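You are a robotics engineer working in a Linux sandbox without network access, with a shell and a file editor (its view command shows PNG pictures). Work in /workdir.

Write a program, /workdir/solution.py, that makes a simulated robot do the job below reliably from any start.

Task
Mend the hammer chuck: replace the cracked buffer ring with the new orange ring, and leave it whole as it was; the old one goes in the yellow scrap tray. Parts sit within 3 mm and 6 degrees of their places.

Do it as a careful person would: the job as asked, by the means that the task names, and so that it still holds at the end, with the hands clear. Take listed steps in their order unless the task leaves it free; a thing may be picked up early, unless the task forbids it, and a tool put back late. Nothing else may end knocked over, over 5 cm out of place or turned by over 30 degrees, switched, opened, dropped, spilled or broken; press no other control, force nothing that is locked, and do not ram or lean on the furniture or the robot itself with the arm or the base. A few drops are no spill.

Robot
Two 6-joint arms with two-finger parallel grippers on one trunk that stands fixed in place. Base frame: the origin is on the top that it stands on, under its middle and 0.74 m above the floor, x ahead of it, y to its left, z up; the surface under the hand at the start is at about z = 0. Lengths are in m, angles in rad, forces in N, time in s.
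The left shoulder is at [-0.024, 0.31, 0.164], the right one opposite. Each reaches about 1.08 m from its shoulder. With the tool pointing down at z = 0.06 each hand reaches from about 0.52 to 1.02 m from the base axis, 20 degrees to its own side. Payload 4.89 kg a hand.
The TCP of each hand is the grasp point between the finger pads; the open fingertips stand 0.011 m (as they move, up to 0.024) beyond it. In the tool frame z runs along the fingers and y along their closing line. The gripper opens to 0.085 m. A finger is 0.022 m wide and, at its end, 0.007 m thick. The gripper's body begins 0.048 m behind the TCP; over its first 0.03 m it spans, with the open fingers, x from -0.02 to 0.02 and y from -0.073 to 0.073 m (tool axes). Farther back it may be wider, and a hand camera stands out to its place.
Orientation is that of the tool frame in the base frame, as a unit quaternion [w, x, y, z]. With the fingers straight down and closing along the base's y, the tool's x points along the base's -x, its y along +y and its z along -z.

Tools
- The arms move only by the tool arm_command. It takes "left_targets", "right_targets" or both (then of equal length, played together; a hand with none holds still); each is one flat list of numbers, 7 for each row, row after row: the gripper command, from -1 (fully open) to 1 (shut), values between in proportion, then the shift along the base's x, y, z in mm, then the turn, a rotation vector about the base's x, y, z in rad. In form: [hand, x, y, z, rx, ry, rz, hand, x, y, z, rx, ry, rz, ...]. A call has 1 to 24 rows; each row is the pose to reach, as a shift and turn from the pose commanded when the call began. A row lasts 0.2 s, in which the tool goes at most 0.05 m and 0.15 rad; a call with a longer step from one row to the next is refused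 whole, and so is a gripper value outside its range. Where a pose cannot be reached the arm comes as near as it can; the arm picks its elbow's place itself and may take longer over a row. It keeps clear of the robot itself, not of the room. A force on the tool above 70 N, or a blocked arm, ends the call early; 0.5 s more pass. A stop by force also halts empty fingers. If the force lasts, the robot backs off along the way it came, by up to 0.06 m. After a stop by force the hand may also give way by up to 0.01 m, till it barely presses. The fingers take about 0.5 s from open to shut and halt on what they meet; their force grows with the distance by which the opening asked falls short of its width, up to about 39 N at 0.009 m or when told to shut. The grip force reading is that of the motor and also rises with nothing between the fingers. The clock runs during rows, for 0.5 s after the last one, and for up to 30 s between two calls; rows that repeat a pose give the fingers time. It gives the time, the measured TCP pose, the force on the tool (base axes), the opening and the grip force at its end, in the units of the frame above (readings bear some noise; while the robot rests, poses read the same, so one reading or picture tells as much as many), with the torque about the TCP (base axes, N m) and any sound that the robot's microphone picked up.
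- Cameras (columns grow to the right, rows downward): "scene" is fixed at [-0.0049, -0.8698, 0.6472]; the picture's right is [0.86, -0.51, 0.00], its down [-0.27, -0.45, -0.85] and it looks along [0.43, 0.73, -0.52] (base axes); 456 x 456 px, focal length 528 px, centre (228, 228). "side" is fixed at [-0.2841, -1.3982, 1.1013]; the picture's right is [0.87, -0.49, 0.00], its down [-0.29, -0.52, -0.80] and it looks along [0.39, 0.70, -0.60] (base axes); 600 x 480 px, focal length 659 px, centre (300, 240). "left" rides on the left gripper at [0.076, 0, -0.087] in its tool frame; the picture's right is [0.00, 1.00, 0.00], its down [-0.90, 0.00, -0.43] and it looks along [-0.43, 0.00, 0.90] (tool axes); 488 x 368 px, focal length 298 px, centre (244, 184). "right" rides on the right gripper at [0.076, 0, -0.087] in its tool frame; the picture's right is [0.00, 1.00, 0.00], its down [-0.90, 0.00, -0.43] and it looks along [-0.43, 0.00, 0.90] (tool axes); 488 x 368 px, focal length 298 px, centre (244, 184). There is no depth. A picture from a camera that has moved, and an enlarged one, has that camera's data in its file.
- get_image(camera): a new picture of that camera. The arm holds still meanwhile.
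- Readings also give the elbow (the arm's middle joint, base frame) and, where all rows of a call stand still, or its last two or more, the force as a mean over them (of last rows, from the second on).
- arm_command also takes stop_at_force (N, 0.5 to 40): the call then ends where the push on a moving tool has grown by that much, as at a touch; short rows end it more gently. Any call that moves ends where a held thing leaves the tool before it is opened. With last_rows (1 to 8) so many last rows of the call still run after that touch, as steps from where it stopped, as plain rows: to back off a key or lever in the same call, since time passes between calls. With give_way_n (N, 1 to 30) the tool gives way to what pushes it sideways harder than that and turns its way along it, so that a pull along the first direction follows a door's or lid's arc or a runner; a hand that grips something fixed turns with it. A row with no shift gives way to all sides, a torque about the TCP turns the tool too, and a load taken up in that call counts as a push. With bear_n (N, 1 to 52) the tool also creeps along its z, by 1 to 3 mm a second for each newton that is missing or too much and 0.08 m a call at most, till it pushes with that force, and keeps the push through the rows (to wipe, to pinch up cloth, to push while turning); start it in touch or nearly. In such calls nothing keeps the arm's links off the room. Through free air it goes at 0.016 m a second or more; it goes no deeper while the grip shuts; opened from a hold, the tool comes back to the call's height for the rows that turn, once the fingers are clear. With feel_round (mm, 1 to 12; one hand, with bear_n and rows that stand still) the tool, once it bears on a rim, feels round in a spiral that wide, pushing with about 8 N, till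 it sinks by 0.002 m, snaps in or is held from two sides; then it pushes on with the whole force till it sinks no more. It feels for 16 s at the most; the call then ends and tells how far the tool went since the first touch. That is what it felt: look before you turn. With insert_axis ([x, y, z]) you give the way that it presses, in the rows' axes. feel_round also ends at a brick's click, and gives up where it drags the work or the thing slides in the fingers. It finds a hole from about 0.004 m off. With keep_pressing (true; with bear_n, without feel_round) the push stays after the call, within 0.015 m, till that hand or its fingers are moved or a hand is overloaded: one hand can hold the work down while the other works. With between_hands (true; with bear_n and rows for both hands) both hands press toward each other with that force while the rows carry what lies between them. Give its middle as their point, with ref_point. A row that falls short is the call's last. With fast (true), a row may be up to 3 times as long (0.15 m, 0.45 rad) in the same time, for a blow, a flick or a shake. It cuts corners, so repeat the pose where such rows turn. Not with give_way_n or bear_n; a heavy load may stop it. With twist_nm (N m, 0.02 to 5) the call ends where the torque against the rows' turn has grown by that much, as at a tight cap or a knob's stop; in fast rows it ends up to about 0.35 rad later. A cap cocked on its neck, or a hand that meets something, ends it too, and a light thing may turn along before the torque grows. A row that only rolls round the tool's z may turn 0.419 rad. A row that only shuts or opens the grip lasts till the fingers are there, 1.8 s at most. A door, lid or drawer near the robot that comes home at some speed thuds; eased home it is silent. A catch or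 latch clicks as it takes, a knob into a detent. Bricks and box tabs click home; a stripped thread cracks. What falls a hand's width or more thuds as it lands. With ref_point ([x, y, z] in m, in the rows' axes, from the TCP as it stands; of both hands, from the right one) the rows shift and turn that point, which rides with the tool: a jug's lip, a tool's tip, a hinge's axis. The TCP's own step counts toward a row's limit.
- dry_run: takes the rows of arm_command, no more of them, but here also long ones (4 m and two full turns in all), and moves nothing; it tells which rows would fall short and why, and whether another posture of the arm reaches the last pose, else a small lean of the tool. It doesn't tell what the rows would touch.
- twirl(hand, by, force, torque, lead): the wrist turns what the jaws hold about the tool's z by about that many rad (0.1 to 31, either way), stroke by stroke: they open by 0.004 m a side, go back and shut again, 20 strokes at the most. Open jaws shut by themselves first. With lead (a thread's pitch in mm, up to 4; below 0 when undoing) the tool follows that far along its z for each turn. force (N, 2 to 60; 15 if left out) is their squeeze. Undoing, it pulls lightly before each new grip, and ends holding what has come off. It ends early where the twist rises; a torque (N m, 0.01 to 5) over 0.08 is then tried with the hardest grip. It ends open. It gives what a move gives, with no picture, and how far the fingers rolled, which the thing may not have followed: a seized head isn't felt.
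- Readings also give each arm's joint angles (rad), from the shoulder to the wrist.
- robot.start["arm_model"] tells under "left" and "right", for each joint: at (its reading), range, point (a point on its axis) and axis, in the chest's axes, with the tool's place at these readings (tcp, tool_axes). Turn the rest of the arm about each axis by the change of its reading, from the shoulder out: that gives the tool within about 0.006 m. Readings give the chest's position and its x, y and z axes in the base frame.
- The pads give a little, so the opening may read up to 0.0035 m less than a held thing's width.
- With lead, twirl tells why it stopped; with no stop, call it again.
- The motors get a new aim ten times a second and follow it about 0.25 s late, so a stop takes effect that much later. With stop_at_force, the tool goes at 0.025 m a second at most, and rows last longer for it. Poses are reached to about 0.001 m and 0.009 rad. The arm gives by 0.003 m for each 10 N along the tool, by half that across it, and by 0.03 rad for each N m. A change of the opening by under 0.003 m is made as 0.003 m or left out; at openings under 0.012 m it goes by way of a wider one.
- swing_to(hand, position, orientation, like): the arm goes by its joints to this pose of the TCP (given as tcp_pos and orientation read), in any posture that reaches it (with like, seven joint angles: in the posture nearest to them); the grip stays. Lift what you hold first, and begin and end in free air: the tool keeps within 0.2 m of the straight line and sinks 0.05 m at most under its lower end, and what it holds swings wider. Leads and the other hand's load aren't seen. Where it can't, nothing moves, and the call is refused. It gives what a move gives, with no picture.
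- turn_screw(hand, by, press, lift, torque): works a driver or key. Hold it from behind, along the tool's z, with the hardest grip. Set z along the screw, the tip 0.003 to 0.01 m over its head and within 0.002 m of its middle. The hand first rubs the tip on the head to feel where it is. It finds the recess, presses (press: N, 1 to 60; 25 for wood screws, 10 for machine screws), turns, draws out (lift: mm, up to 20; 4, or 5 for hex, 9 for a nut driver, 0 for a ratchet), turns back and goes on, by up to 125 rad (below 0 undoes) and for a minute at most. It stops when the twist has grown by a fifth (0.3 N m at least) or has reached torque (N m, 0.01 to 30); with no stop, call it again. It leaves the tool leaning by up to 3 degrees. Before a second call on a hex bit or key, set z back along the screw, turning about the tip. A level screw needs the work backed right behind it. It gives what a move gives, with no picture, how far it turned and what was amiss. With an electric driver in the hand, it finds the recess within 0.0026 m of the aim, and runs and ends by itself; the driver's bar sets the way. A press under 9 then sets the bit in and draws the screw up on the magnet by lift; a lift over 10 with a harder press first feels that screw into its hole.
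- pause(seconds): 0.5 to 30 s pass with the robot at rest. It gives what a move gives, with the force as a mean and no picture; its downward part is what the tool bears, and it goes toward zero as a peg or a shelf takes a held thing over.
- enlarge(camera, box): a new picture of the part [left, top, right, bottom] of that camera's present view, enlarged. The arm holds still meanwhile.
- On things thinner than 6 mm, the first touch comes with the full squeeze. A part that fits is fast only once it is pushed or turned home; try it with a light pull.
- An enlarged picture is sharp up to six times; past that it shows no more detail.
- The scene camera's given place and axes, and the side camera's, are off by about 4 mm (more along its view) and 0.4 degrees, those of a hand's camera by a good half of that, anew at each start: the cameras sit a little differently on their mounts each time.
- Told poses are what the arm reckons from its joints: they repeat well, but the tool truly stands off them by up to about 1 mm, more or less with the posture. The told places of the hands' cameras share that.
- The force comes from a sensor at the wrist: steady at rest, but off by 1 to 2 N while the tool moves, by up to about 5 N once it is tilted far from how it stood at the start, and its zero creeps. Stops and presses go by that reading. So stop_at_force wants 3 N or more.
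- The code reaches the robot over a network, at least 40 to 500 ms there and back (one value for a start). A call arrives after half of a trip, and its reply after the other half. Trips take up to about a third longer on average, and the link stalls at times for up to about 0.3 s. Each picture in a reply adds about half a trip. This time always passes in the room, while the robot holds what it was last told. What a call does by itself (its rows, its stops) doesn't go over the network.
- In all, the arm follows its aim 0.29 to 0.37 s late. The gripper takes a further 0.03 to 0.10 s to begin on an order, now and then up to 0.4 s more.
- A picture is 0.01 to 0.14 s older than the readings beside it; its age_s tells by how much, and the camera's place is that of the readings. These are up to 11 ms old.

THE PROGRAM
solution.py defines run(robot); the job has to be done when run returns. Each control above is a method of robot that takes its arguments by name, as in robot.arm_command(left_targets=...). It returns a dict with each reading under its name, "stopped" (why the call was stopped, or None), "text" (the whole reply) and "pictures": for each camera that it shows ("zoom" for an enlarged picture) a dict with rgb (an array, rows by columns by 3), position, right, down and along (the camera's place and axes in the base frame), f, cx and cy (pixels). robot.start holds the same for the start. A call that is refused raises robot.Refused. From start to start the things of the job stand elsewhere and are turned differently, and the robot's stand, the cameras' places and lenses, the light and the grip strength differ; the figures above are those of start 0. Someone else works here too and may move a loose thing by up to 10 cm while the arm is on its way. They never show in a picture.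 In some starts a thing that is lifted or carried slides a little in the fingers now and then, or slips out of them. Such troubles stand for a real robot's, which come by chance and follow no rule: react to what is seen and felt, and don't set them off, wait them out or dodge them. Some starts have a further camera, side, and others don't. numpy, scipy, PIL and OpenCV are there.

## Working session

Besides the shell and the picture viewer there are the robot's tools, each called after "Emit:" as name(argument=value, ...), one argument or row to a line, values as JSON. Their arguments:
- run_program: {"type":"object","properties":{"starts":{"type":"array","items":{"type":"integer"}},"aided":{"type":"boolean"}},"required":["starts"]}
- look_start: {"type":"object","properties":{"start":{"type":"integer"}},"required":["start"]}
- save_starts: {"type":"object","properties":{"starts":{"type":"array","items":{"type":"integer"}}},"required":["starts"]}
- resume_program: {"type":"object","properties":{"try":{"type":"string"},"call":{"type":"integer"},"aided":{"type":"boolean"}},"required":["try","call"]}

Start 0 reads:
clock: 0.0
left_tcp_pos: [0.4711, -0.0619, 0.2839]
left_orientation: [0.001, -0.001, 1.0, 0.0]
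left_force: [0.0, 0.0, 0.0]
left_torque: [0.0, 0.0, 0.0]
left_grip_width: 0.0851
left_grip_force: 0.1
left_joint angles: [0.651, 0.309, 0.0, 1.372, 1.682, 1.573, 0.653]
left_elbow: [0.158, 0.3361, 0.5689]
right_tcp_pos: [0.4831, -0.501, 0.2893]
right_orientation: [0.0, -0.001, 1.0, 0.0]
right_force: [0.0, 0.0, 0.0]
right_torque: [0.0, 0.0, 0.0]
right_grip_width: 0.0851
right_grip_force: 0.0
right_joint angles: [-0.506, -0.188, 0.0, 1.888, 1.7, 1.571, -0.508]
right_elbow: [-0.0061, -0.375, 0.5821]
chest position: [0.0, 0.0, 0.1638]
chest axes: [[1.0, 0.0004, 0.0], [-0.0004, 1.0, 0.0], [0.0, 0.0, 1.0]]
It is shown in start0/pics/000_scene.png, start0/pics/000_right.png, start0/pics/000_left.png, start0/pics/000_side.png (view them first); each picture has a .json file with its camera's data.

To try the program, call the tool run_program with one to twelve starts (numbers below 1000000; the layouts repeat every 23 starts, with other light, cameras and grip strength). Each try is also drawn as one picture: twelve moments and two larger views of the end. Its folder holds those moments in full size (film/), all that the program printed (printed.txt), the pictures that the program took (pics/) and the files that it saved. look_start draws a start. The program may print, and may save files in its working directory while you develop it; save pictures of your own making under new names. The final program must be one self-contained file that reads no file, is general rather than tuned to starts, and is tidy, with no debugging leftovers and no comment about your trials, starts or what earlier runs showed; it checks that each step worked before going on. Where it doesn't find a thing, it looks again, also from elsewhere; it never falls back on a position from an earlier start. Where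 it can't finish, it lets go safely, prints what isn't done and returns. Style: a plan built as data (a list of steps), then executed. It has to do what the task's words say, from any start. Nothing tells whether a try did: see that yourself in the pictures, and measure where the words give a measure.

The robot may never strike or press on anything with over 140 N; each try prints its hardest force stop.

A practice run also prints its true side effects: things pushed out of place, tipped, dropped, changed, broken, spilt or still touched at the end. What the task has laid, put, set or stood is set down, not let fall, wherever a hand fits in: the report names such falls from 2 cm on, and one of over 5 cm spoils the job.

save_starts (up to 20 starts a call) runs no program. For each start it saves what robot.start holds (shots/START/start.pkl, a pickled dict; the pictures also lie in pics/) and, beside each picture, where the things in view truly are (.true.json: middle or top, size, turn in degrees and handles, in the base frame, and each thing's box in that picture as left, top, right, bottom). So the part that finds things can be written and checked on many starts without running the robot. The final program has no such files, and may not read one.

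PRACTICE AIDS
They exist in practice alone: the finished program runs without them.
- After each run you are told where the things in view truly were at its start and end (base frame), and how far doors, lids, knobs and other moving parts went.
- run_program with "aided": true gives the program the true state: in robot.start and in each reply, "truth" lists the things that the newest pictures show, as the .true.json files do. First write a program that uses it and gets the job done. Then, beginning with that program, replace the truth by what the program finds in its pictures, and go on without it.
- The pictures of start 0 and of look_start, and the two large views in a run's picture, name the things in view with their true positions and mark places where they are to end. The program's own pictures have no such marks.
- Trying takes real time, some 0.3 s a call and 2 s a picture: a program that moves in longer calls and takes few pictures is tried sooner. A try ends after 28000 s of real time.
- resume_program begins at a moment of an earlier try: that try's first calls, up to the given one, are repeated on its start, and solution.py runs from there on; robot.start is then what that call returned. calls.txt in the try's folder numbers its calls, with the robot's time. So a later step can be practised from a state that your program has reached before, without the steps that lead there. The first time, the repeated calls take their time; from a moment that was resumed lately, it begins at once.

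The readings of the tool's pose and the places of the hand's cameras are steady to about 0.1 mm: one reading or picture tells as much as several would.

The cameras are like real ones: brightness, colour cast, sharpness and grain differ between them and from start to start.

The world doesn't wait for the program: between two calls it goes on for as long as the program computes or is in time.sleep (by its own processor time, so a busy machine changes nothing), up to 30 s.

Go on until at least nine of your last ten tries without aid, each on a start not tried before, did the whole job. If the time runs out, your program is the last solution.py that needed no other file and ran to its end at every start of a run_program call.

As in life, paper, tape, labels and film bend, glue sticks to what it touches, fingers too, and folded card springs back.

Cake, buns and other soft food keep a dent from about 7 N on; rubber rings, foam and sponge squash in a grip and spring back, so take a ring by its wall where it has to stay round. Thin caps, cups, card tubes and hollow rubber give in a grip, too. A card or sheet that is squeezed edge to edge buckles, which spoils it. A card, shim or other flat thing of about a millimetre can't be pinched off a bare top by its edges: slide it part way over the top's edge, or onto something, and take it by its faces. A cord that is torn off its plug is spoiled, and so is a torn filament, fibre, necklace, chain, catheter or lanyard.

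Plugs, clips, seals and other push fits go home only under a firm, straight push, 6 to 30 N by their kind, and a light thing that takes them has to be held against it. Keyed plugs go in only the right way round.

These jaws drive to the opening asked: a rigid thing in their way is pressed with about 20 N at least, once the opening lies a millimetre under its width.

```bash
cd /workdir; ls -laR . | head -50; for f in start0/pics/*.json; do echo $f; cat $f; echo; done; nproc; python3 -V
```

```text
.:
total 16
drwxr-xr-x  4 agent agent 4096 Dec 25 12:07 .
drwxr-xr-x 22 root  root  4096 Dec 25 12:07 ..
drwxr-xr-x  2 agent agent 4096 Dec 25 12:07 pics
drwxr-xr-x  3 agent agent 4096 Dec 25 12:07 start0

./pics:
total 8
drwxr-xr-x 2 agent agent 4096 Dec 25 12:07 .
drwxr-xr-x 4 agent agent 4096 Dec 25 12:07 ..

./start0:
total 12
drwxr-xr-x 3 agent agent 4096 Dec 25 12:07 .
drwxr-xr-x 4 agent agent 4096 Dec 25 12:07 ..
drwxr-xr-x 2 agent agent 4096 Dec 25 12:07 pics

./start0/pics:
total 1232
drwxr-xr-x 2 agent agent   4096 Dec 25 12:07 .
drwxr-xr-x 3 agent agent   4096 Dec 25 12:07 ..
-rw-r--r-- 1 agent agent    192 Jan  1  1970 000_left.json
-rw-r--r-- 1 agent agent 238387 Jan  1  1970 000_left.png
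-rw-r--r-- 1 agent agent    196 Jan  1  1970 000_right.json
-rw-r--r-- 1 agent agent 212146 Jan  1  1970 000_right.png
-rw-r--r-- 1 agent agent    200 Jan  1  1970 000_scene.json
-rw-r--r-- 1 agent agent 320258 Jan  1  1970 000_scene.png
-rw-r--r-- 1 agent agent    200 Jan  1  1970 000_side.json
-rw-r--r-- 1 agent agent 454870 Jan  1  1970 000_side.png
start0/pics/000_left.json
{"position": [0.3941, -0.062, 0.372], "right": [-0.0021, 1.0, -0.0], "down": [0.9015, 0.0019, 0.4327], "along": [0.4327, 0.0009, -0.9015], "f": 298.2, "cx": 244.0, "cy": 184.0, "age_s": 0.021}
start0/pics/000_right.json
{"position": [0.4071, -0.5015, 0.3774], "right": [-0.0023, 1.0, 0.0004], "down": [0.9023, 0.0018, 0.4311], "along": [0.4311, 0.0013, -0.9023], "f": 298.2, "cx": 244.0, "cy": 184.0, "age_s": 0.037}
start0/pics/000_scene.json
{"position": [-0.0049, -0.8698, 0.6472], "right": [0.8603, -0.5098, 0.0], "down": [-0.2665, -0.4498, -0.8524], "along": [0.4345, 0.7333, -0.5229], "f": 527.5, "cx": 228.0, "cy": 228.0, "age_s": 0.025}
start0/pics/000_side.json
{"position": [-0.2841, -1.3982, 1.1013], "right": [0.8721, -0.4894, 0.0], "down": [-0.2946, -0.5249, -0.7985], "along": [0.3908, 0.6964, -0.6019], "f": 659.4, "cx": 300.0, "cy": 240.0, "age_s": 0.041}
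2
Python 3.13.15
```

View /workdir/start0/pics/000_scene.png

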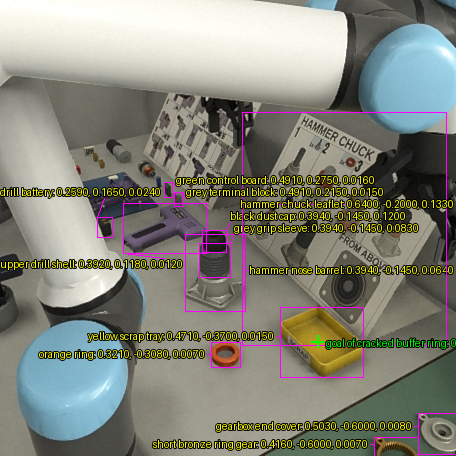

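View /workdir/start0/pics/000_right.png

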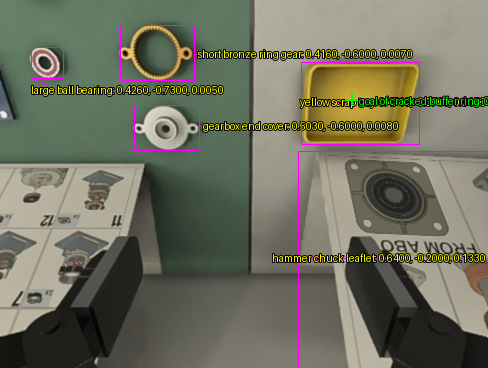

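View /workdir/start0/pics/000_left.png

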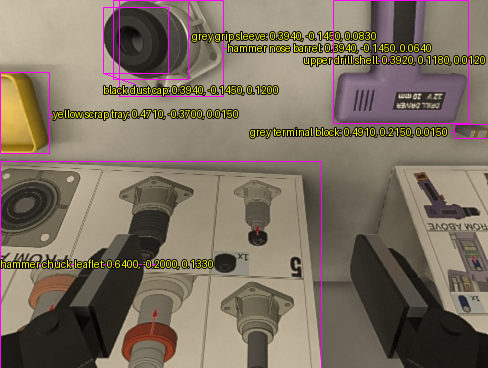

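View /workdir/start0/pics/000_side.png

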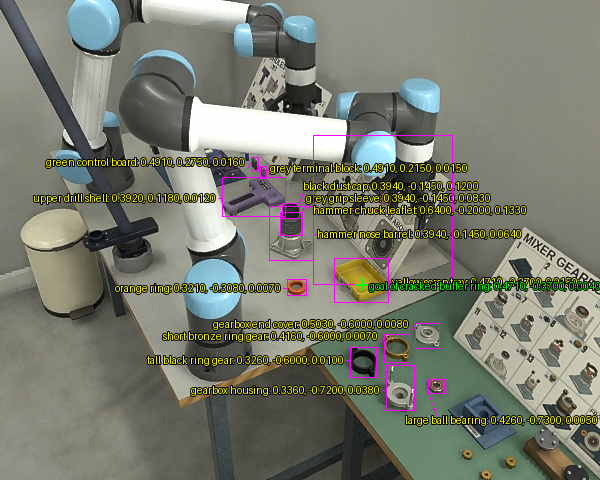

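Emit:
save_starts(
  starts=[0,1,2,3,4,5,6,7,8,9,10,11],
)

```text
shots/0: start.pkl, pics/000_scene.true.json, pics/000_right.true.json, pics/000_left.true.json, pics/000_side.true.json
shots/1: start.pkl, pics/000_scene.true.json, pics/000_right.true.json, pics/000_left.true.json, pics/000_side.true.json
shots/2: start.pkl, pics/000_scene.true.json, pics/000_right.true.json, pics/000_left.true.json, pics/000_side.true.json
shots/3: start.pkl, pics/000_scene.true.json, pics/000_right.true.json, pics/000_left.true.json, pics/000_side.true.json
shots/4: start.pkl, pics/000_scene.true.json, pics/000_right.true.json, pics/000_left.true.json, pics/000_side.true.json
shots/5: start.pkl, pics/000_scene.true.json, pics/000_right.true.json, pics/000_left.true.json, pics/000_side.true.json
shots/6: start.pkl, pics/000_scene.true.json, pics/000_right.true.json, pics/000_left.true.json, pics/000_side.true.json
shots/7: start.pkl, pics/000_scene.true.json, pics/000_right.true.json, pics/000_left.true.json, pics/000_side.true.json
shots/8: start.pkl, pics/000_scene.true.json, pics/000_right.true.json, pics/000_left.true.json, pics/000_side.true.json
shots/9: start.pkl, pics/000_scene.true.json, pics/000_right.true.json, pics/000_left.true.json, pics/000_side.true.json
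shots/10: start.pkl, pics/000_scene.true.json, pics/000_right.true.json, pics/000_left.true.json, pics/000_side.true.json
shots/11: start.pkl, pics/000_scene.true.json, pics/000_right.true.json, pics/000_left.true.json, pics/000_side.true.json
```

Emit:
look_start(
  start=1,
)

```text
clock: 0.0
left_tcp_pos: [0.3863, -0.0425, 0.3022]
left_orientation: [0.0, -0.001, 1.0, 0.0]
left_force: [0.0, 0.0, 0.0]
left_torque: [0.0, 0.0, 0.0]
left_grip_width: 0.0853
left_grip_force: 0.0
left_joint angles: [0.717, 0.141, 0.0, 1.532, 1.674, 1.571, 0.719]
left_elbow: [0.1, 0.375, 0.5851]
right_tcp_pos: [0.2993, -0.8818, 0.4482]
right_orientation: [0.0, -0.001, 1.0, 0.001]
right_force: [0.0, 0.0, 0.0]
right_torque: [0.0, 0.0, 0.0]
right_grip_width: 0.0853
right_grip_force: 0.1
right_joint angles: [2.309, -1.049, 0.0, 0.407, -0.641, 1.571, 2.307]
right_elbow: [0.303, -0.6968, 0.3759]
chest position: [0.0, -0.0001, 0.164]
chest axes: [[1.0, 0.0004, 0.0], [-0.0004, 1.0, 0.0], [0.0, 0.0, 1.0]]
pictures: runs/002_start1/pics/000_scene.png, runs/002_start1/pics/000_right.png, runs/002_start1/pics/000_left.png, runs/002_start1/pics/000_side.png
```

```bash
cd /workdir; ls shots/0 shots/0/pics; for f in shots/0/pics/*.true.json; do echo $f; cat $f; echo; done; python3 -c "
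import pickle
s=pickle.load(open('shots/0/start.pkl','rb'))
for k,v in s.items():
    if k!='pictures': print(k,v)
print({k:list(v) for k,v in s['pictures'].items()})
"
```

```text
shots/0:
pics
start.pkl

shots/0/pics:
000_left.json
000_left.png
000_left.true.json
000_right.json
000_right.png
000_right.true.json
000_scene.json
000_scene.png
000_scene.true.json
000_side.json
000_side.png
000_side.true.json
shots/0/pics/000_left.true.json
{"time_s": 0.0, "things": [{"name": "hammer nose barrel", "centre": [0.394, -0.145, 0.064], "size": [0.092, 0.092, 0.128], "yaw": -63.0, "tilt": 0, "foot_top_z": [0.0, 0.128], "box": [119, 0, 223, 96]}, {"name": "orange ring", "centre": [0.321, -0.308, 0.007], "size": [0.048, 0.048, 0.014], "yaw": 14.0, "tilt": 0, "foot_top_z": [0.0, 0.014]}, {"name": "grey grip sleeve", "centre": [0.394, -0.145, 0.083], "size": [0.058, 0.058, 0.05], "yaw": -63.0, "tilt": 0, "foot_top_z": [0.058, 0.108], "box": [113, 0, 188, 79]}, {"name": "black dust cap", "centre": [0.394, -0.145, 0.12], "size": [0.044, 0.044, 0.024], "yaw": -63.0, "tilt": 0, "foot_top_z": [0.108, 0.132], "box": [103, 7, 168, 73]}, {"name": "scrap tray", "top": [0.471, -0.37, 0.004], "size": [0.114, 0.084], "yaw": -90.0}, {"name": "hammer chuck leaflet", "centre": [0.64, -0.2, 0.133], "size": [0.42, 0.193, 0.265], "yaw": -93.0, "tilt": 0, "foot_top_z": [0.0, 0.265], "box": [0, 161, 321, 368]}, {"name": "gearbox end cover", "centre": [0.503, -0.6, 0.008], "size": [0.081, 0.056, 0.016], "yaw": -90.0, "tilt": 0, "foot_top_z": [0.0, 0.016]}, {"name": "short bronze ring gear", "centre": [0.416, -0.6, 0.007], "size": [0.081, 0.056, 0.014], "yaw": -90.0, "tilt": 0, "foot_top_z": [0.0, 0.015]}, {"name": "yellow scrap tray", "centre": [0.471, -0.37, 0.015], "size": [0.12, 0.09, 0.03], "yaw": -90.0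, "tilt": 0, "foot_top_z": [0.0, 0.03], "box": [0, 72, 49, 153]}, {"name": "upper drill shell", "centre": [0.392, 0.118, 0.012], "size": [0.142, 0.18, 0.024], "yaw": -90.0, "tilt": 0, "foot_top_z": [0.0, 0.024], "box": [333, 0, 468, 123]}, {"name": "tall black ring gear", "centre": [0.326, -0.6, 0.01], "size": [0.081, 0.056, 0.02], "yaw": -90.0, "tilt": 0, "foot_top_z": [0.0, 0.02]}, {"name": "large ball bearing", "centre": [0.426, -0.73, 0.005], "size": [0.032, 0.032, 0.009], "yaw": -90.0, "tilt": 0, "foot_top_z": [0.0, 0.009]}, {"name": "gearbox housing", "centre": [0.336, -0.72, 0.038], "size": [0.081, 0.056, 0.075], "yaw": -90.0, "tilt": 0, "foot_top_z": [0.0, 0.075]}, {"name": "grey terminal block", "centre": [0.491, 0.215, 0.015], "size": [0.026, 0.009, 0.03], "yaw": -90.0, "tilt": 0, "foot_top_z": [0.0, 0.03], "box": [454, 124, 488, 138]}, {"name": "drill battery", "centre": [0.259, 0.165, 0.024], "size": [0.05, 0.067, 0.048], "yaw": -90.0, "tilt": 0, "foot_top_z": [0.0, 0.048]}, {"name": "green control board", "centre": [0.491, 0.275, 0.016], "size": [0.026, 0.008, 0.032], "yaw": -90.0, "tilt": 0, "foot_top_z": [0.0, 0.032]}]}
shots/0/pics/000_right.true.json
{"time_s": 0.0, "things": [{"name": "hammer nose barrel", "centre": [0.394, -0.145, 0.064], "size": [0.092, 0.092, 0.128], "yaw": -63.0, "tilt": 0, "foot_top_z": [0.0, 0.128]}, {"name": "orange ring", "centre": [0.321, -0.308, 0.007], "size": [0.048, 0.048, 0.014], "yaw": 14.0, "tilt": 0, "foot_top_z": [0.0, 0.014]}, {"name": "grey grip sleeve", "centre": [0.394, -0.145, 0.083], "size": [0.058, 0.058, 0.05], "yaw": -63.0, "tilt": 0, "foot_top_z": [0.058, 0.108]}, {"name": "black dust cap", "centre": [0.394, -0.145, 0.12], "size": [0.044, 0.044, 0.024], "yaw": -63.0, "tilt": 0, "foot_top_z": [0.108, 0.132]},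 {"name": "scrap tray", "top": [0.471, -0.37, 0.004], "size": [0.114, 0.084], "yaw": -90.0}, {"name": "hammer chuck leaflet", "centre": [0.64, -0.2, 0.133], "size": [0.42, 0.193, 0.265], "yaw": -93.0, "tilt": 0, "foot_top_z": [0.0, 0.265], "box": [298, 151, 488, 368]}, {"name": "gearbox end cover", "centre": [0.503, -0.6, 0.008], "size": [0.081, 0.056, 0.016], "yaw": -90.0, "tilt": 0, "foot_top_z": [0.0, 0.016], "box": [134, 105, 199, 150]}, {"name": "short bronze ring gear", "centre": [0.416, -0.6, 0.007], "size": [0.081, 0.056, 0.014], "yaw": -90.0, "tilt": 0, "foot_top_z": [0.0, 0.015], "box": [120, 25, 194, 80]}, {"name": "yellow scrap tray", "centre": [0.471, -0.37, 0.015], "size": [0.12, 0.09, 0.03], "yaw": -90.0, "tilt": 0, "foot_top_z": [0.0, 0.03], "box": [301, 62, 419, 144]}, {"name": "upper drill shell", "centre": [0.392, 0.118, 0.012], "size": [0.142, 0.18, 0.024], "yaw": -90.0, "tilt": 0, "foot_top_z": [0.0, 0.024]}, {"name": "tall black ring gear", "centre": [0.326, -0.6, 0.01], "size": [0.081, 0.056, 0.02], "yaw": -90.0, "tilt": 0, "foot_top_z": [0.0, 0.02]}, {"name": "large ball bearing", "centre": [0.426, -0.73, 0.005], "size": [0.032, 0.032, 0.009], "yaw": -90.0, "tilt": 0, "foot_top_z": [0.0, 0.009], "box": [31, 47, 63, 78]}, {"name": "gearbox housing", "centre": [0.336, -0.72, 0.038], "size": [0.081, 0.056, 0.075], "yaw": -90.0, "tilt": 0, "foot_top_z": [0.0, 0.075]}, {"name": "grey terminal block", "centre": [0.491, 0.215, 0.015], "size": [0.026, 0.009, 0.03], "yaw": -90.0, "tilt": 0, "foot_top_z": [0.0, 0.03]}, {"name": "drill battery", "centre": [0.259, 0.165, 0.024], "size": [0.05, 0.067, 0.048], "yaw": -90.0, "tilt": 0, "foot_top_z": [0.0, 0.048]}, {"name": "green control board", "centre": [0.491, 0.275, 0.016], "size": [0.026, 0.008, 0.032], "yaw":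 -90.0, "tilt": 0, "foot_top_z": [0.0, 0.032]}]}
shots/0/pics/000_scene.true.json
{"time_s": 0.0, "things": [{"name": "hammer nose barrel", "centre": [0.394, -0.145, 0.064], "size": [0.092, 0.092, 0.128], "yaw": -63.0, "tilt": 0, "foot_top_z": [0.0, 0.128], "box": [185, 234, 245, 311]}, {"name": "orange ring", "centre": [0.321, -0.308, 0.007], "size": [0.048, 0.048, 0.014], "yaw": 14.0, "tilt": 0, "foot_top_z": [0.0, 0.014], "box": [211, 342, 240, 367]}, {"name": "grey grip sleeve", "centre": [0.394, -0.145, 0.083], "size": [0.058, 0.058, 0.05], "yaw": -63.0, "tilt": 0, "foot_top_z": [0.058, 0.108], "box": [199, 243, 230, 277]}, {"name": "black dust cap", "centre": [0.394, -0.145, 0.12], "size": [0.044, 0.044, 0.024], "yaw": -63.0, "tilt": 0, "foot_top_z": [0.108, 0.132], "box": [202, 230, 226, 252]}, {"name": "scrap tray", "top": [0.471, -0.37, 0.004], "size": [0.114, 0.084], "yaw": -90.0}, {"name": "hammer chuck leaflet", "centre": [0.64, -0.2, 0.133], "size": [0.42, 0.193, 0.265], "yaw": -93.0, "tilt": 0, "foot_top_z": [0.0, 0.265], "box": [242, 112, 446, 345]}, {"name": "gearbox end cover", "centre": [0.503, -0.6, 0.008], "size": [0.081, 0.056, 0.016], "yaw": -90.0, "tilt": 0, "foot_top_z": [0.0, 0.016], "box": [418, 413, 456, 454]}, {"name": "short bronze ring gear", "centre": [0.416, -0.6, 0.007], "size": [0.081, 0.056, 0.014], "yaw": -90.0, "tilt": 0, "foot_top_z": [0.0, 0.015], "box": [374, 437, 418, 456]}, {"name": "yellow scrap tray", "centre": [0.471, -0.37, 0.015], "size": [0.12, 0.09, 0.03], "yaw": -90.0, "tilt": 0, "foot_top_z": [0.0, 0.03], "box": [280, 307, 363, 377]}, {"name": "upper drill shell", "centre": [0.392, 0.118, 0.012], "size": [0.142, 0.18, 0.024], "yaw": -90.0, "tilt": 0, "foot_top_z": [0.0, 0.024], "box": [123, 203, 206, 253]}, {"name": "tall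 black ring gear", "centre": [0.326, -0.6, 0.01], "size": [0.081, 0.056, 0.02], "yaw": -90.0, "tilt": 0, "foot_top_z": [0.0, 0.02]}, {"name": "large ball bearing", "centre": [0.426, -0.73, 0.005], "size": [0.032, 0.032, 0.009], "yaw": -90.0, "tilt": 0, "foot_top_z": [0.0, 0.009]}, {"name": "gearbox housing", "centre": [0.336, -0.72, 0.038], "size": [0.081, 0.056, 0.075], "yaw": -90.0, "tilt": 0, "foot_top_z": [0.0, 0.075]}, {"name": "grey terminal block", "centre": [0.491, 0.215, 0.015], "size": [0.026, 0.009, 0.03], "yaw": -90.0, "tilt": 0, "foot_top_z": [0.0, 0.03], "box": [174, 192, 182, 206]}, {"name": "drill battery", "centre": [0.259, 0.165, 0.024], "size": [0.05, 0.067, 0.048], "yaw": -90.0, "tilt": 0, "foot_top_z": [0.0, 0.048], "box": [97, 217, 112, 237]}, {"name": "green control board", "centre": [0.491, 0.275, 0.016], "size": [0.026, 0.008, 0.032], "yaw": -90.0, "tilt": 0, "foot_top_z": [0.0, 0.032], "box": [164, 182, 172, 197]}]}
shots/0/pics/000_side.true.json
{"time_s": 0.0, "things": [{"name": "hammer nose barrel", "centre": [0.394, -0.145, 0.064], "size": [0.092, 0.092, 0.128], "yaw": -63.0, "tilt": 0, "foot_top_z": [0.0, 0.128], "box": [269, 206, 313, 260]}, {"name": "orange ring", "centre": [0.321, -0.308, 0.007], "size": [0.048, 0.048, 0.014], "yaw": 14.0, "tilt": 0, "foot_top_z": [0.0, 0.014], "box": [287, 279, 306, 295]}, {"name": "grey grip sleeve", "centre": [0.394, -0.145, 0.083], "size": [0.058, 0.058, 0.05], "yaw": -63.0, "tilt": 0, "foot_top_z": [0.058, 0.108], "box": [280, 212, 302, 235]}, {"name": "black dust cap", "centre": [0.394, -0.145, 0.12], "size": [0.044, 0.044, 0.024], "yaw": -63.0, "tilt": 0, "foot_top_z": [0.108, 0.132], "box": [282, 203, 299, 218]}, {"name": "scrap tray", "top": [0.471, -0.37, 0.004], "size": [0.114, 0.084], "yaw":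 -90.0}, {"name": "hammer chuck leaflet", "centre": [0.64, -0.2, 0.133], "size": [0.42, 0.193, 0.265], "yaw": -93.0, "tilt": 0, "foot_top_z": [0.0, 0.265], "box": [313, 135, 452, 284]}, {"name": "gearbox end cover", "centre": [0.503, -0.6, 0.008], "size": [0.081, 0.056, 0.016], "yaw": -90.0, "tilt": 0, "foot_top_z": [0.0, 0.016], "box": [415, 323, 439, 348]}, {"name": "short bronze ring gear", "centre": [0.416, -0.6, 0.007], "size": [0.081, 0.056, 0.014], "yaw": -90.0, "tilt": 0, "foot_top_z": [0.0, 0.015], "box": [384, 334, 409, 362]}, {"name": "yellow scrap tray", "centre": [0.471, -0.37, 0.015], "size": [0.12, 0.09, 0.03], "yaw": -90.0, "tilt": 0, "foot_top_z": [0.0, 0.03], "box": [334, 258, 388, 302]}, {"name": "upper drill shell", "centre": [0.392, 0.118, 0.012], "size": [0.142, 0.18, 0.024], "yaw": -90.0, "tilt": 0, "foot_top_z": [0.0, 0.024], "box": [222, 177, 285, 216]}, {"name": "tall black ring gear", "centre": [0.326, -0.6, 0.01], "size": [0.081, 0.056, 0.02], "yaw": -90.0, "tilt": 0, "foot_top_z": [0.0, 0.02], "box": [350, 347, 376, 377]}, {"name": "large ball bearing", "centre": [0.426, -0.73, 0.005], "size": [0.032, 0.032, 0.009], "yaw": -90.0, "tilt": 0, "foot_top_z": [0.0, 0.009], "box": [428, 379, 444, 393]}, {"name": "gearbox housing", "centre": [0.336, -0.72, 0.038], "size": [0.081, 0.056, 0.075], "yaw": -90.0, "tilt": 0, "foot_top_z": [0.0, 0.075], "box": [386, 365, 414, 410]}, {"name": "grey terminal block", "centre": [0.491, 0.215, 0.015], "size": [0.026, 0.009, 0.03], "yaw": -90.0, "tilt": 0, "foot_top_z": [0.0, 0.03], "box": [260, 166, 266, 178]}, {"name": "drill battery", "centre": [0.259, 0.165, 0.024], "size": [0.05, 0.067, 0.048], "yaw": -90.0, "tilt": 0, "foot_top_z": [0.0, 0.048]}, {"name": "green control board", "centre": [0.491, 0.275, 0.016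], "size": [0.026, 0.008, 0.032], "yaw": -90.0, "tilt": 0, "foot_top_z": [0.0, 0.032], "box": [251, 157, 258, 170]}]}
stopped None
text clock: 0.0
left_tcp_pos: [0.4711, -0.0619, 0.2839]
left_orientation: [0.001, -0.001, 1.0, 0.0]
left_force: [0.0, 0.0, 0.0]
left_torque: [0.0, 0.0, 0.0]
left_grip_width: 0.0851
left_grip_force: 0.1
left_joint angles: [0.651, 0.309, 0.0, 1.372, 1.682, 1.573, 0.653]
left_elbow: [0.158, 0.3361, 0.5689]
right_tcp_pos: [0.4831, -0.501, 0.2893]
right_orientation: [0.0, -0.001, 1.0, 0.0]
right_force: [0.0, 0.0, 0.0]
right_torque: [0.0, 0.0, 0.0]
right_grip_width: 0.0851
right_grip_force: 0.0
right_joint angles: [-0.506, -0.188, 0.0, 1.888, 1.7, 1.571, -0.508]
right_elbow: [-0.0061, -0.375, 0.5821]
chest position: [0.0, 0.0, 0.1638]
chest axes: [[1.0, 0.0004, 0.0], [-0.0004, 1.0, 0.0], [0.0, 0.0, 1.0]]
clock 0.0
left_tcp_pos [0.4711, -0.0619, 0.2839]
left_orientation [0.001, -0.001, 1.0, 0.0]
left_force [0.0, 0.0, 0.0]
left_torque [0.0, 0.0, 0.0]
left_grip_width 0.0851
left_grip_force 0.1
left_joint angles [0.651, 0.309, 0.0, 1.372, 1.682, 1.573, 0.653]
left_elbow [0.158, 0.3361, 0.5689]
right_tcp_pos [0.4831, -0.501, 0.2893]
right_orientation [0.0, -0.001, 1.0, 0.0]
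right_force [0.0, 0.0, 0.0]
right_torque [0.0, 0.0, 0.0]
right_grip_width 0.0851
right_grip_force 0.0
right_joint angles [-0.506, -0.188, 0.0, 1.888, 1.7, 1.571, -0.508]
right_elbow [-0.0061, -0.375, 0.5821]
chest position [0.0, 0.0, 0.1638]
chest axes [[1.0, 0.0004, 0.0], [-0.0004, 1.0, 0.0], [0.0, 0.0, 1.0]]
arm_model {'left': {'at': [0.65188, 0.30892, 0.0, 1.37218, 1.68267, 1.57237, 0.6531], 'range': [[-2.96706, 2.96706], [-1.65806, 1.95477], [0.0, 0.0], [0.03491, 2.86234], [-1.15192, 4.76475], [-2.96706, 2.96706], [-3.05433, 3.05433]], 'point': [[0.06, 0.42, 0.0], [-0.0237, 0.3103, 0.0], [-0.0237, 0.3103, 0.0], [0.1585, 0.3361, 0.4049], [0.4682, 0.0997, 0.3617], [0.3912, -0.0013, 0.3617], [0.4709, -0.0619, 0.2619]], 'axis': [[0.0, 0.0, -1.0], [0.6066, 0.795, 0.0], [0.0, 0.0, 0.0], [0.6066, 0.795, 0.0], [-0.6066, -0.795, 0.0], [0.795, -0.6066, 0.0014], [-0.0021, -0.0004, 1.0]], 'slides': [False, False, False, False, False, False, False], 'tcp': [0.4712, -0.0618, 0.1198], 'tool_axes': [[-1.0, -0.0014, -0.0021], [-0.0014, 1.0, 0.0004], [0.0021, 0.0004, -1.0]]}, 'right': {'at': [-0.50649, -0.18832, 0.0, 1.88775, 1.69925, 1.56992, -0.50789], 'range': [[-2.96706, 2.96706], [-1.65806, 1.95477], [0.0, 0.0], [0.03491, 2.86234], [-1.15192, 4.76475], [-2.96706, 2.96706], [-3.05433, 3.05433]], 'point': [[0.06, -0.42, 0.0], [0.1269, -0.2993, 0.0], [0.1269, -0.2993, 0.0], [-0.0062, -0.3753, 0.4175], [0.3338, -0.5639, 0.3673], [0.3954, -0.4528, 0.3673], [0.4828, -0.5012, 0.2672]], 'axis': [[0.0, 0.0, 1.0], [0.4851, 0.8745, 0.0], [0.0, 0.0, 0.0], [0.4851, 0.8745, 0.0], [-0.4851, -0.8745, 0.0], [-0.8745, 0.4851, 0.0002], [0.0003, 0.0008, -1.0]], 'slides': [False, False, False, False, False, False, False], 'tcp': [0.4829, -0.5011, 0.1252], 'tool_axes': [[-1.0, -0.0015, -0.0003], [-0.0015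, 1.0, 0.0008], [0.0003, 0.0008, -1.0]]}}
{'scene': ['position', 'right', 'down', 'along', 'f', 'cx', 'cy', 'age_s', 'rgb'], 'right': ['position', 'right', 'down', 'along', 'f', 'cx', 'cy', 'age_s', 'rgb'], 'left': ['position', 'right', 'down', 'along', 'f', 'cx', 'cy', 'age_s', 'rgb'], 'side': ['position', 'right', 'down', 'along', 'f', 'cx', 'cy', 'age_s', 'rgb']}
```

```bash
cd /workdir; python3 -c "
import pickle,numpy as np
from PIL import Image
for cam,(w,h) in dict(scene=(456,456),left=(488,368),right=(488,368)).items():
    M=Image.new('RGB',(w*4,h*3))
    for i in range(12):
        s=pickle.load(open(f'shots/{i}/start.pkl','rb'))
        M.paste(Image.fromarray(s['pictures'][cam]['rgb']),((i%4)*w,(i//4)*h))
    M.save(f'pics/m_{cam}.png')
"
```

```text
(no output)
```

View /workdir/pics/m_scene.png

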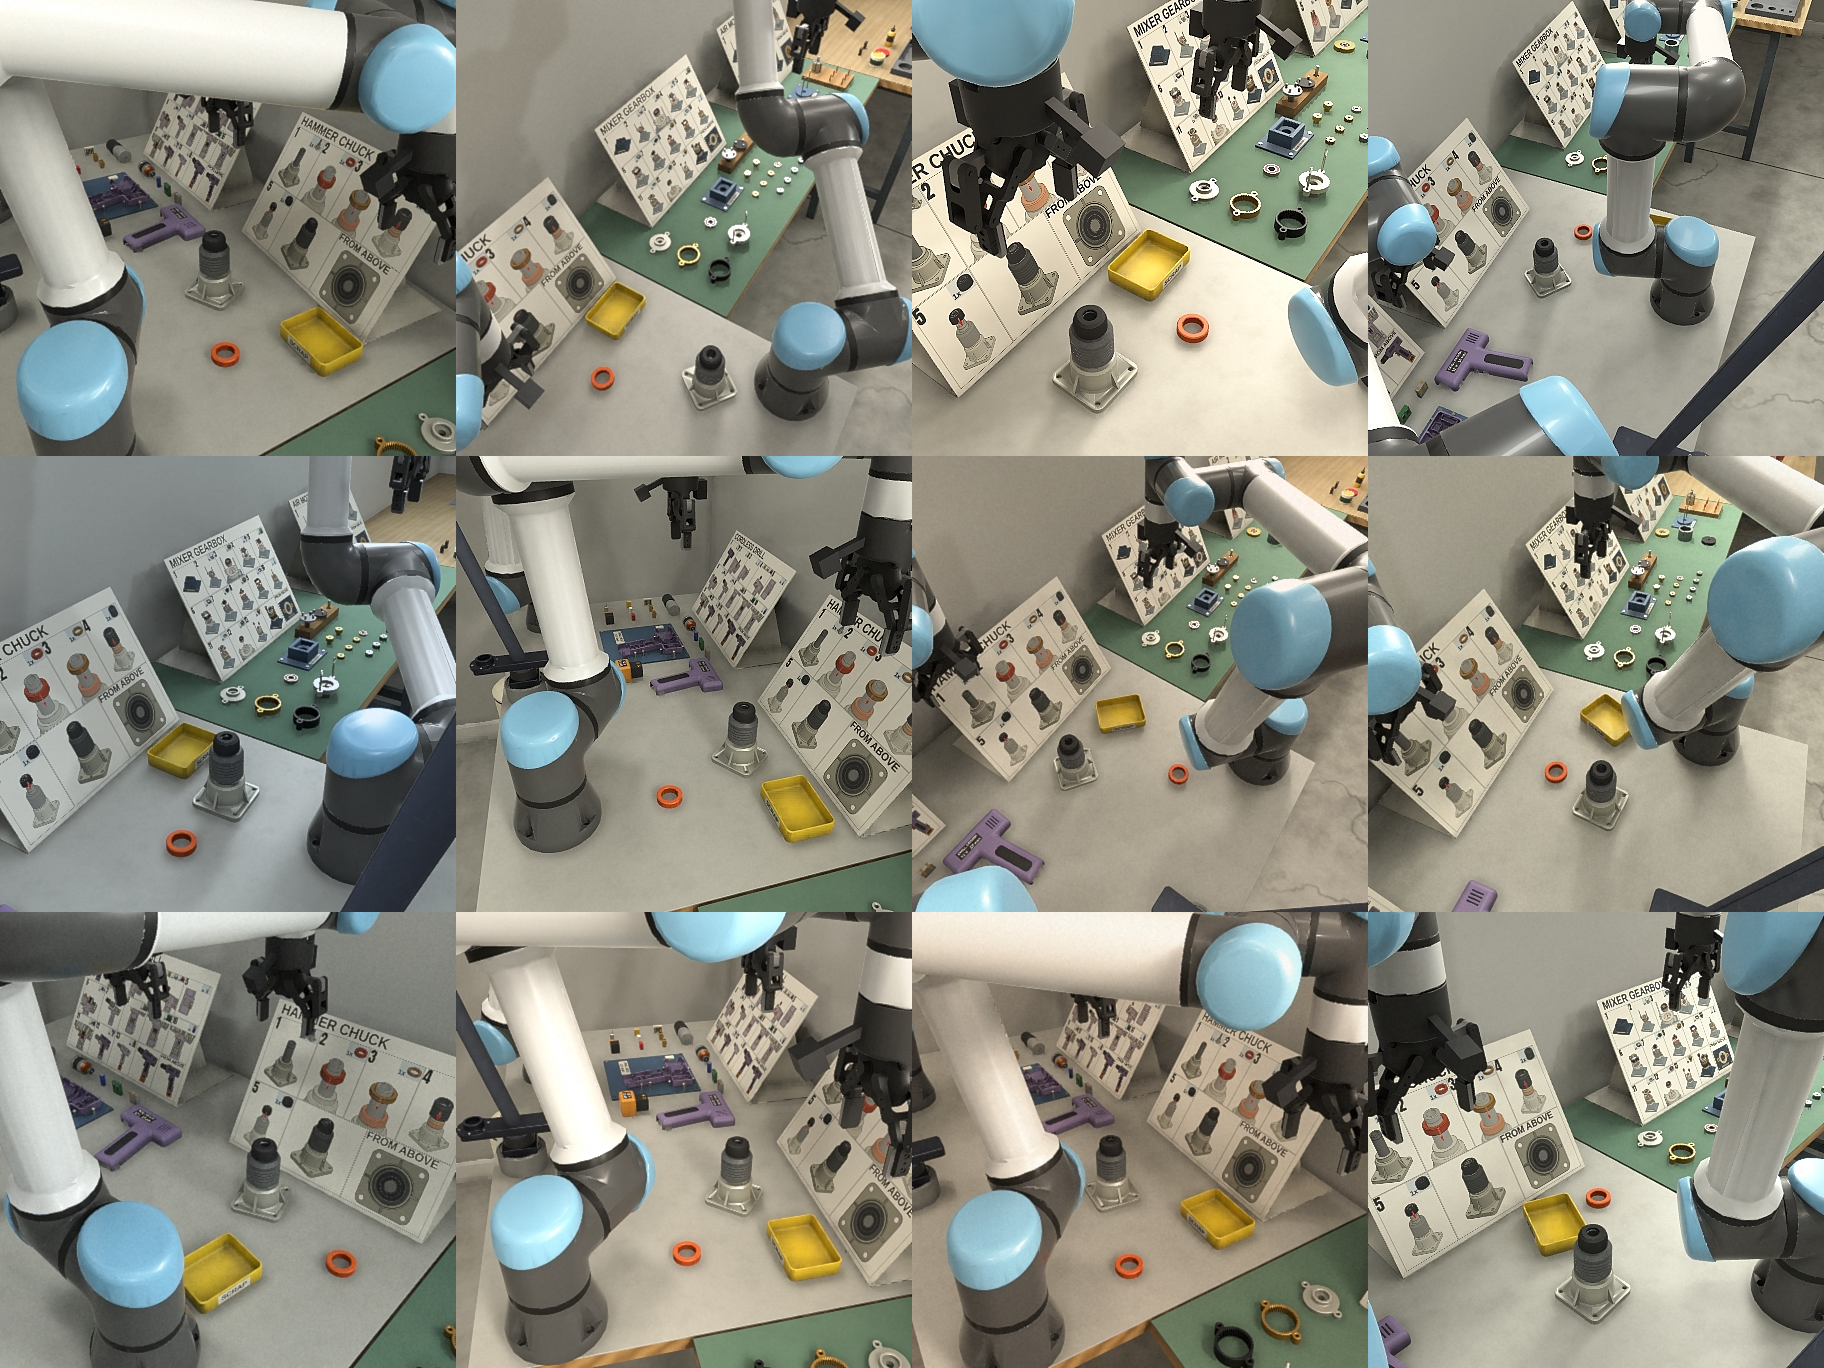

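Emit:
save_starts(
  starts=[12,13,14,15,16,17,18,19,20,21,22],
)

```text
shots/12: start.pkl, pics/000_scene.true.json, pics/000_right.true.json, pics/000_left.true.json, pics/000_side.true.json
shots/13: start.pkl, pics/000_scene.true.json, pics/000_right.true.json, pics/000_left.true.json, pics/000_side.true.json
shots/14: start.pkl, pics/000_scene.true.json, pics/000_right.true.json, pics/000_left.true.json, pics/000_side.true.json
shots/15: start.pkl, pics/000_scene.true.json, pics/000_right.true.json, pics/000_left.true.json, pics/000_side.true.json
shots/16: start.pkl, pics/000_scene.true.json, pics/000_right.true.json, pics/000_left.true.json, pics/000_side.true.json
shots/17: start.pkl, pics/000_scene.true.json, pics/000_right.true.json, pics/000_left.true.json, pics/000_side.true.json
shots/18: start.pkl, pics/000_scene.true.json, pics/000_right.true.json, pics/000_left.true.json, pics/000_side.true.json
shots/19: start.pkl, pics/000_scene.true.json, pics/000_right.true.json, pics/000_left.true.json, pics/000_side.true.json
shots/20: start.pkl, pics/000_scene.true.json, pics/000_right.true.json, pics/000_left.true.json, pics/000_side.true.json
shots/21: start.pkl, pics/000_scene.true.json, pics/000_right.true.json, pics/000_left.true.json, pics/000_side.true.json
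shots/22: start.pkl, pics/000_scene.true.json, pics/000_right.true.json, pics/000_left.true.json, pics/000_side.true.json
```

```bash
cd /workdir; cat > lay.py <<'E'
import pickle,json,glob,numpy as np
for i in range(23):
    s=pickle.load(open(f'shots/{i}/start.pkl','rb'))
    T={}
    for f in glob.glob(f'shots/{i}/pics/*.true.json'):
        for t in json.load(open(f))['things']: T[t['name']]=t
    def g(n):
        t=T.get(n)
        return (t['centre'][:2],t['yaw']) if t else None
    print(i,'chuck',g('hammer nose barrel'),'ring',g('orange ring'),'tray',g('yellow scrap tray'),'leaf',g('hammer chuck leaflet'))
    print('     L',s['left_tcp_pos'],'R',s['right_tcp_pos'],s['right_joint angles'],list(s['pictures']),s['arm_model']['right']['point'][0], T['hammer nose barrel']['size'],T['hammer nose barrel']['foot_top_z'],T['grey grip sleeve']['size'],T.get('orange ring',{}).get('size'))
E
python3 lay.py
```

```text
0 chuck ([0.394, -0.145], -63.0) ring ([0.321, -0.308], 14.0) tray ([0.471, -0.37], -90.0) leaf ([0.64, -0.2], -93.0)
     L [0.4711, -0.0619, 0.2839] R [0.4831, -0.501, 0.2893] [-0.506, -0.188, 0.0, 1.888, 1.7, 1.571, -0.508] ['scene', 'right', 'left', 'side'] [0.06, -0.42, 0.0] [0.092, 0.092, 0.128] [0.0, 0.128] [0.058, 0.058, 0.05] [0.048, 0.048, 0.014]
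1 chuck ([0.205, -0.333], -35.0) ring ([0.399, -0.225], 86.0) tray ([0.471, -0.37], -90.0) leaf ([0.629, -0.239], -90.0)
     L [0.3863, -0.0425, 0.3022] R [0.2993, -0.8818, 0.4482] [2.309, -1.049, 0.0, 0.407, -0.641, 1.571, 2.307] ['scene', 'right', 'left', 'side'] [0.06, -0.42, 0.0] [0.092, 0.092, 0.128] [0.0, 0.128] [0.058, 0.058, 0.05] [0.048, 0.048, 0.014]
2 chuck ([0.417, -0.155], -93.0) ring ([0.347, -0.302], 60.0) tray ([0.471, -0.37], -90.0) leaf ([0.638, -0.232], -91.0)
     L [0.3841, -0.0568, 0.3849] R [0.4213, -0.4815, 0.2894] [-0.545, -0.361, 0.0, 2.009, 1.648, 1.569, -0.546] ['scene', 'right', 'left', 'side'] [0.06, -0.42, 0.0] [0.092, 0.092, 0.128] [0.0, 0.128] [0.058, 0.058, 0.05] [0.048, 0.048, 0.014]
3 chuck ([0.381, -0.355], -127.0) ring ([0.36, -0.529], -161.0) tray None leaf None
     L [0.472, -0.0481, 0.3025] R [0.3148, -0.7871, 0.3012] [-1.269, -0.15, 0.0, 1.826, 1.676, 1.571, -1.269] ['scene', 'right', 'left', 'side'] [0.06, -0.42, 0.0] [0.092, 0.092, 0.128] [0.0, 0.128] [0.058, 0.058, 0.05] [0.048, 0.048, 0.014]
4 chuck ([0.291, -0.411], -87.0) ring ([0.293, -0.28], -45.0) tray None leaf ([0.586, -0.348], -88.0)
     L [0.5609, -0.0118, 0.348] R [0.1693, -0.8095, 0.4405] [2.182, -1.25, 0.0, 1.047, -0.201, 1.571, 2.182] ['scene', 'right', 'left', 'side'] [0.06, -0.42, 0.0] [0.092, 0.092, 0.128] [0.0, 0.128] [0.058, 0.058, 0.05] [0.048, 0.048, 0.014]
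5 chuck ([0.429, -0.356], -142.0) ring ([0.261, -0.429], 131.0) tray ([0.471, -0.52], -90.0) leaf ([0.643, -0.387], -89.0)
     L [0.3872, -0.0339, 0.3687] R [0.5077, -0.5498, 0.3724] [-0.574, -0.105, 0.0, 1.606, 1.501, 1.571, -0.574] ['scene', 'right', 'left', 'side'] [0.06, -0.42, 0.0] [0.092, 0.092, 0.128] [0.0, 0.128] [0.058, 0.058, 0.05] [0.048, 0.048, 0.014]
6 chuck ([0.401, -0.134], -124.0) ring ([0.191, -0.266], 131.0) tray ([0.405, -0.319], -132.0) leaf ([0.612, -0.22], -87.0)
     L [0.5602, -0.0351, 0.3104] R [0.4468, -0.5413, 0.3029] [-0.642, -0.26, 0.0, 1.908, 1.649, 1.571, -0.642] ['scene', 'right', 'left', 'side'] [0.06, -0.42, 0.0] [0.092, 0.092, 0.128] [0.0, 0.128] [0.058, 0.058, 0.05] [0.048, 0.048, 0.014]
7 chuck ([0.222, -0.178], -95.0) ring ([0.336, -0.209], 109.0) tray ([0.277, -0.381], 156.0) leaf ([0.545, -0.22], -91.0)
     L [0.4728, -0.039, 0.2824] R [0.3789, -0.5339, 0.32] [-0.75, -0.44, 0.0, 1.976, 1.536, 1.571, -0.752] ['scene', 'right', 'left', 'side'] [0.06, -0.42, 0.0] [0.092, 0.092, 0.128] [0.0, 0.128] [0.058, 0.058, 0.05] [0.048, 0.048, 0.014]
8 chuck ([0.395, -0.346], -68.0) ring ([0.366, -0.535], 162.0) tray ([0.214, -0.406], -9.0) leaf ([0.581, -0.395], -88.0)
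     L [0.3845, -0.0552, 0.2888] R [0.5129, -0.2822, 0.2884] [0.009, -0.077, 0.0, 1.792, 1.712, 1.571, 0.009] ['scene', 'right', 'left', 'side'] [0.06, -0.42, 0.0] [0.092, 0.092, 0.128] [0.0, 0.128] [0.058, 0.058, 0.05] [0.048, 0.048, 0.014]
9 chuck ([0.402, -0.203], -131.0) ring ([0.278, -0.335], -141.0) tray ([0.471, -0.37], -90.0) leaf ([0.644, -0.255], -90.0)
     L [0.4678, -0.0802, 0.3517] R [0.4167, -0.5703, 0.37] [-0.752, -0.304, 0.0, 1.766, 1.463, 1.573, -0.75] ['scene', 'right', 'left', 'side'] [0.06, -0.42, 0.0] [0.092, 0.092, 0.128] [0.0, 0.128] [0.058, 0.058, 0.05] [0.048, 0.048, 0.014]
10 chuck ([0.344, -0.194], -94.0) ring ([0.275, -0.386], -121.0) tray ([0.471, -0.37], -90.0) leaf ([0.644, -0.2], -90.0)
     L [0.3843, -0.0563, 0.3054] R [0.4283, -0.5871, 0.3147] [-0.764, -0.264, 0.0, 1.88, 1.62, 1.571, -0.763] ['scene', 'right', 'left', 'side'] [0.06, -0.42, 0.0] [0.092, 0.092, 0.128] [0.0, 0.128] [0.058, 0.058, 0.05] [0.048, 0.048, 0.014]
11 chuck ([0.299, -0.196], -88.0) ring ([0.446, -0.368], -72.0) tray ([0.447, -0.256], 156.0) leaf ([0.635, -0.216], -90.0)
     L [0.3877, -0.026, 0.3665] R [0.4434, -0.6093, 0.3406] [-0.778, -0.206, 0.0, 1.77, 1.567, 1.571, -0.777] ['scene', 'right', 'left', 'side'] [0.06, -0.42, 0.0] [0.092, 0.092, 0.128] [0.0, 0.128] [0.058, 0.058, 0.05] [0.048, 0.048, 0.014]
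12 chuck ([0.361, -0.224], -101.0) ring ([0.186, -0.331], 62.0) tray ([0.471, -0.37], -90.0) leaf ([0.634, -0.233], -90.0)
     L [0.3813, -0.0734, 0.3681] R [0.4611, -0.5009, 0.339] [-0.532, -0.251, 0.0, 1.808, 1.56, 1.573, -0.536] ['scene', 'right', 'left', 'side'] [0.06, -0.42, 0.0] [0.092, 0.092, 0.128] [0.0, 0.128] [0.058, 0.058, 0.05] [0.048, 0.048, 0.014]
13 chuck ([0.377, -0.146], -107.0) ring ([0.199, -0.407], -154.0) tray ([0.375, -0.33], 31.0) leaf ([0.598, -0.246], -85.0)
     L [0.4669, -0.0865, 0.3305] R [0.421, -0.6067, 0.2858] [-0.815, -0.253, 0.0, 1.946, 1.695, 1.569, -0.815] ['scene', 'right', 'left', 'side'] [0.06, -0.42, 0.0] [0.092, 0.092, 0.128] [0.0, 0.128] [0.058, 0.058, 0.05] [0.048, 0.048, 0.014]
14 chuck ([0.401, -0.287], -151.0) ring ([0.352, -0.454], 36.0) tray ([0.471, -0.47], -90.0) leaf ([0.635, -0.259], -91.0)
     L [0.3831, -0.063, 0.3102] R [0.417, -0.5979, 0.3786] [-0.805, -0.272, 0.0, 1.723, 1.454, 1.571, -0.803] ['scene', 'right', 'left', 'side'] [0.06, -0.42, 0.0] [0.092, 0.092, 0.128] [0.0, 0.128] [0.058, 0.058, 0.05] [0.048, 0.048, 0.014]
15 chuck ([0.345, -0.323], -32.0) ring ([0.357, -0.54], 118.0) tray ([0.471, -0.52], -90.0) leaf ([0.633, -0.359], -90.0)
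     L [0.3884, -0.0185, 0.3788] R [0.4168, -0.5324, 0.3374] [-0.672, -0.344, 0.0, 1.876, 1.534, 1.571, -0.674] ['scene', 'right', 'left', 'side'] [0.06, -0.42, 0.0] [0.092, 0.092, 0.128] [0.0, 0.128] [0.058, 0.058, 0.05] [0.048, 0.048, 0.014]
16 chuck ([0.397, -0.281], -51.0) ring ([0.314, -0.502], 141.0) tray ([0.471, -0.52], -90.0) leaf ([0.644, -0.385], -90.0)
     L [0.3879, -0.021, 0.3782] R [0.4476, -0.5353, 0.3126] [-0.628, -0.262, 0.0, 1.883, 1.623, 1.571, -0.63] ['scene', 'right', 'left', 'side'] [0.06, -0.42, 0.0] [0.092, 0.092, 0.128] [0.0, 0.128] [0.058, 0.058, 0.05] [0.048, 0.048, 0.014]
17 chuck ([0.407, -0.355], -123.0) ring ([0.295, -0.233], -47.0) tray ([0.255, -0.417], 163.0) leaf ([0.628, -0.141], -91.0)
     L [0.3881, -0.0172, 0.3634] R [0.3714, -0.4868, 0.3473] [-0.646, -0.492, 0.0, 1.934, 1.445, 1.571, -0.648] ['scene', 'right', 'left', 'side'] [0.06, -0.42, 0.0] [0.092, 0.092, 0.128] [0.0, 0.128] [0.058, 0.058, 0.05] [0.048, 0.048, 0.014]
18 chuck ([0.332, -0.213], -110.0) ring ([0.243, -0.375], -72.0) tray None leaf ([0.603, -0.202], -97.0)
     L [0.3844, -0.059, 0.3677] R [0.4436, -0.6065, 0.3871] [-0.773, -0.201, 0.0, 1.648, 1.449, 1.571, -0.771] ['scene', 'right', 'left', 'side'] [0.06, -0.42, 0.0] [0.092, 0.092, 0.128] [0.0, 0.128] [0.058, 0.058, 0.05] [0.048, 0.048, 0.014]
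19 chuck ([0.305, -0.387], -72.0) ring ([0.42, -0.334], 70.0) tray ([0.471, -0.52], -90.0) leaf ([0.637, -0.402], -88.0)
     L [0.4747, -0.0158, 0.3012] R [0.3941, -0.4462, 0.3528] [-0.49, -0.443, 0.0, 1.894, 1.45, 1.571, -0.49] ['scene', 'right', 'left', 'side'] [0.06, -0.42, 0.0] [0.092, 0.092, 0.128] [0.0, 0.128] [0.058, 0.058, 0.05] [0.048, 0.048, 0.014]
20 chuck ([0.433, -0.182], -116.0) ring ([0.227, -0.353], -141.0) tray ([0.471, -0.37], -90.0) leaf ([0.64, -0.23], -90.0)
     L [0.3808, -0.0765, 0.3458] R [0.436, -0.492, 0.3197] [-0.548, -0.321, 0.0, 1.906, 1.587, 1.571, -0.55] ['scene', 'right', 'left', 'side'] [0.06, -0.42, 0.0] [0.092, 0.092, 0.128] [0.0, 0.128] [0.058, 0.058, 0.05] [0.048, 0.048, 0.014]
21 chuck ([0.334, -0.184], -137.0) ring ([0.258, -0.422], -131.0) tray ([0.375, -0.337], 12.0) leaf ([0.578, -0.189], -92.0)
     L [0.3837, -0.059, 0.364] R [0.4587, -0.5257, 0.3749] [-0.59, -0.237, 0.0, 1.705, 1.468, 1.573, -0.588] ['scene', 'right', 'left', 'side'] [0.06, -0.42, 0.0] [0.092, 0.092, 0.128] [0.0, 0.128] [0.058, 0.058, 0.05] [0.048, 0.048, 0.014]
22 chuck ([0.425, -0.115], -108.0) ring ([0.265, -0.407], 33.0) tray ([0.428, -0.333], 147.0) leaf ([0.629, -0.247], -87.0)
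     L [0.5603, 0.0195, 0.3159] R [0.4057, -0.4438, 0.3636] [-0.464, -0.41, 0.0, 1.848, 1.44, 1.573, -0.466] ['scene', 'right', 'left', 'side'] [0.06, -0.42, 0.0] [0.092, 0.092, 0.128] [0.0, 0.128] [0.058, 0.058, 0.05] [0.048, 0.048, 0.014]
```

```bash
cd /workdir; cat > solution.py <<'E'
import numpy as np
from PIL import Image
def run(robot):
    for i,box in enumerate([[225,85,456,330],[235,100,345,200],[320,115,440,235],[228,165,340,280],[330,200,450,320],[222,215,302,315],[310,325,372,375]]):
        r=robot.enlarge(camera='scene',box=box)
        print(r['text'][:600], r['pictures']['zoom']['rgb'].shape,{k:v for k,v in r['pictures']['zoom'].items() if k!='rgb'})
E
```

```text
(no output)
```

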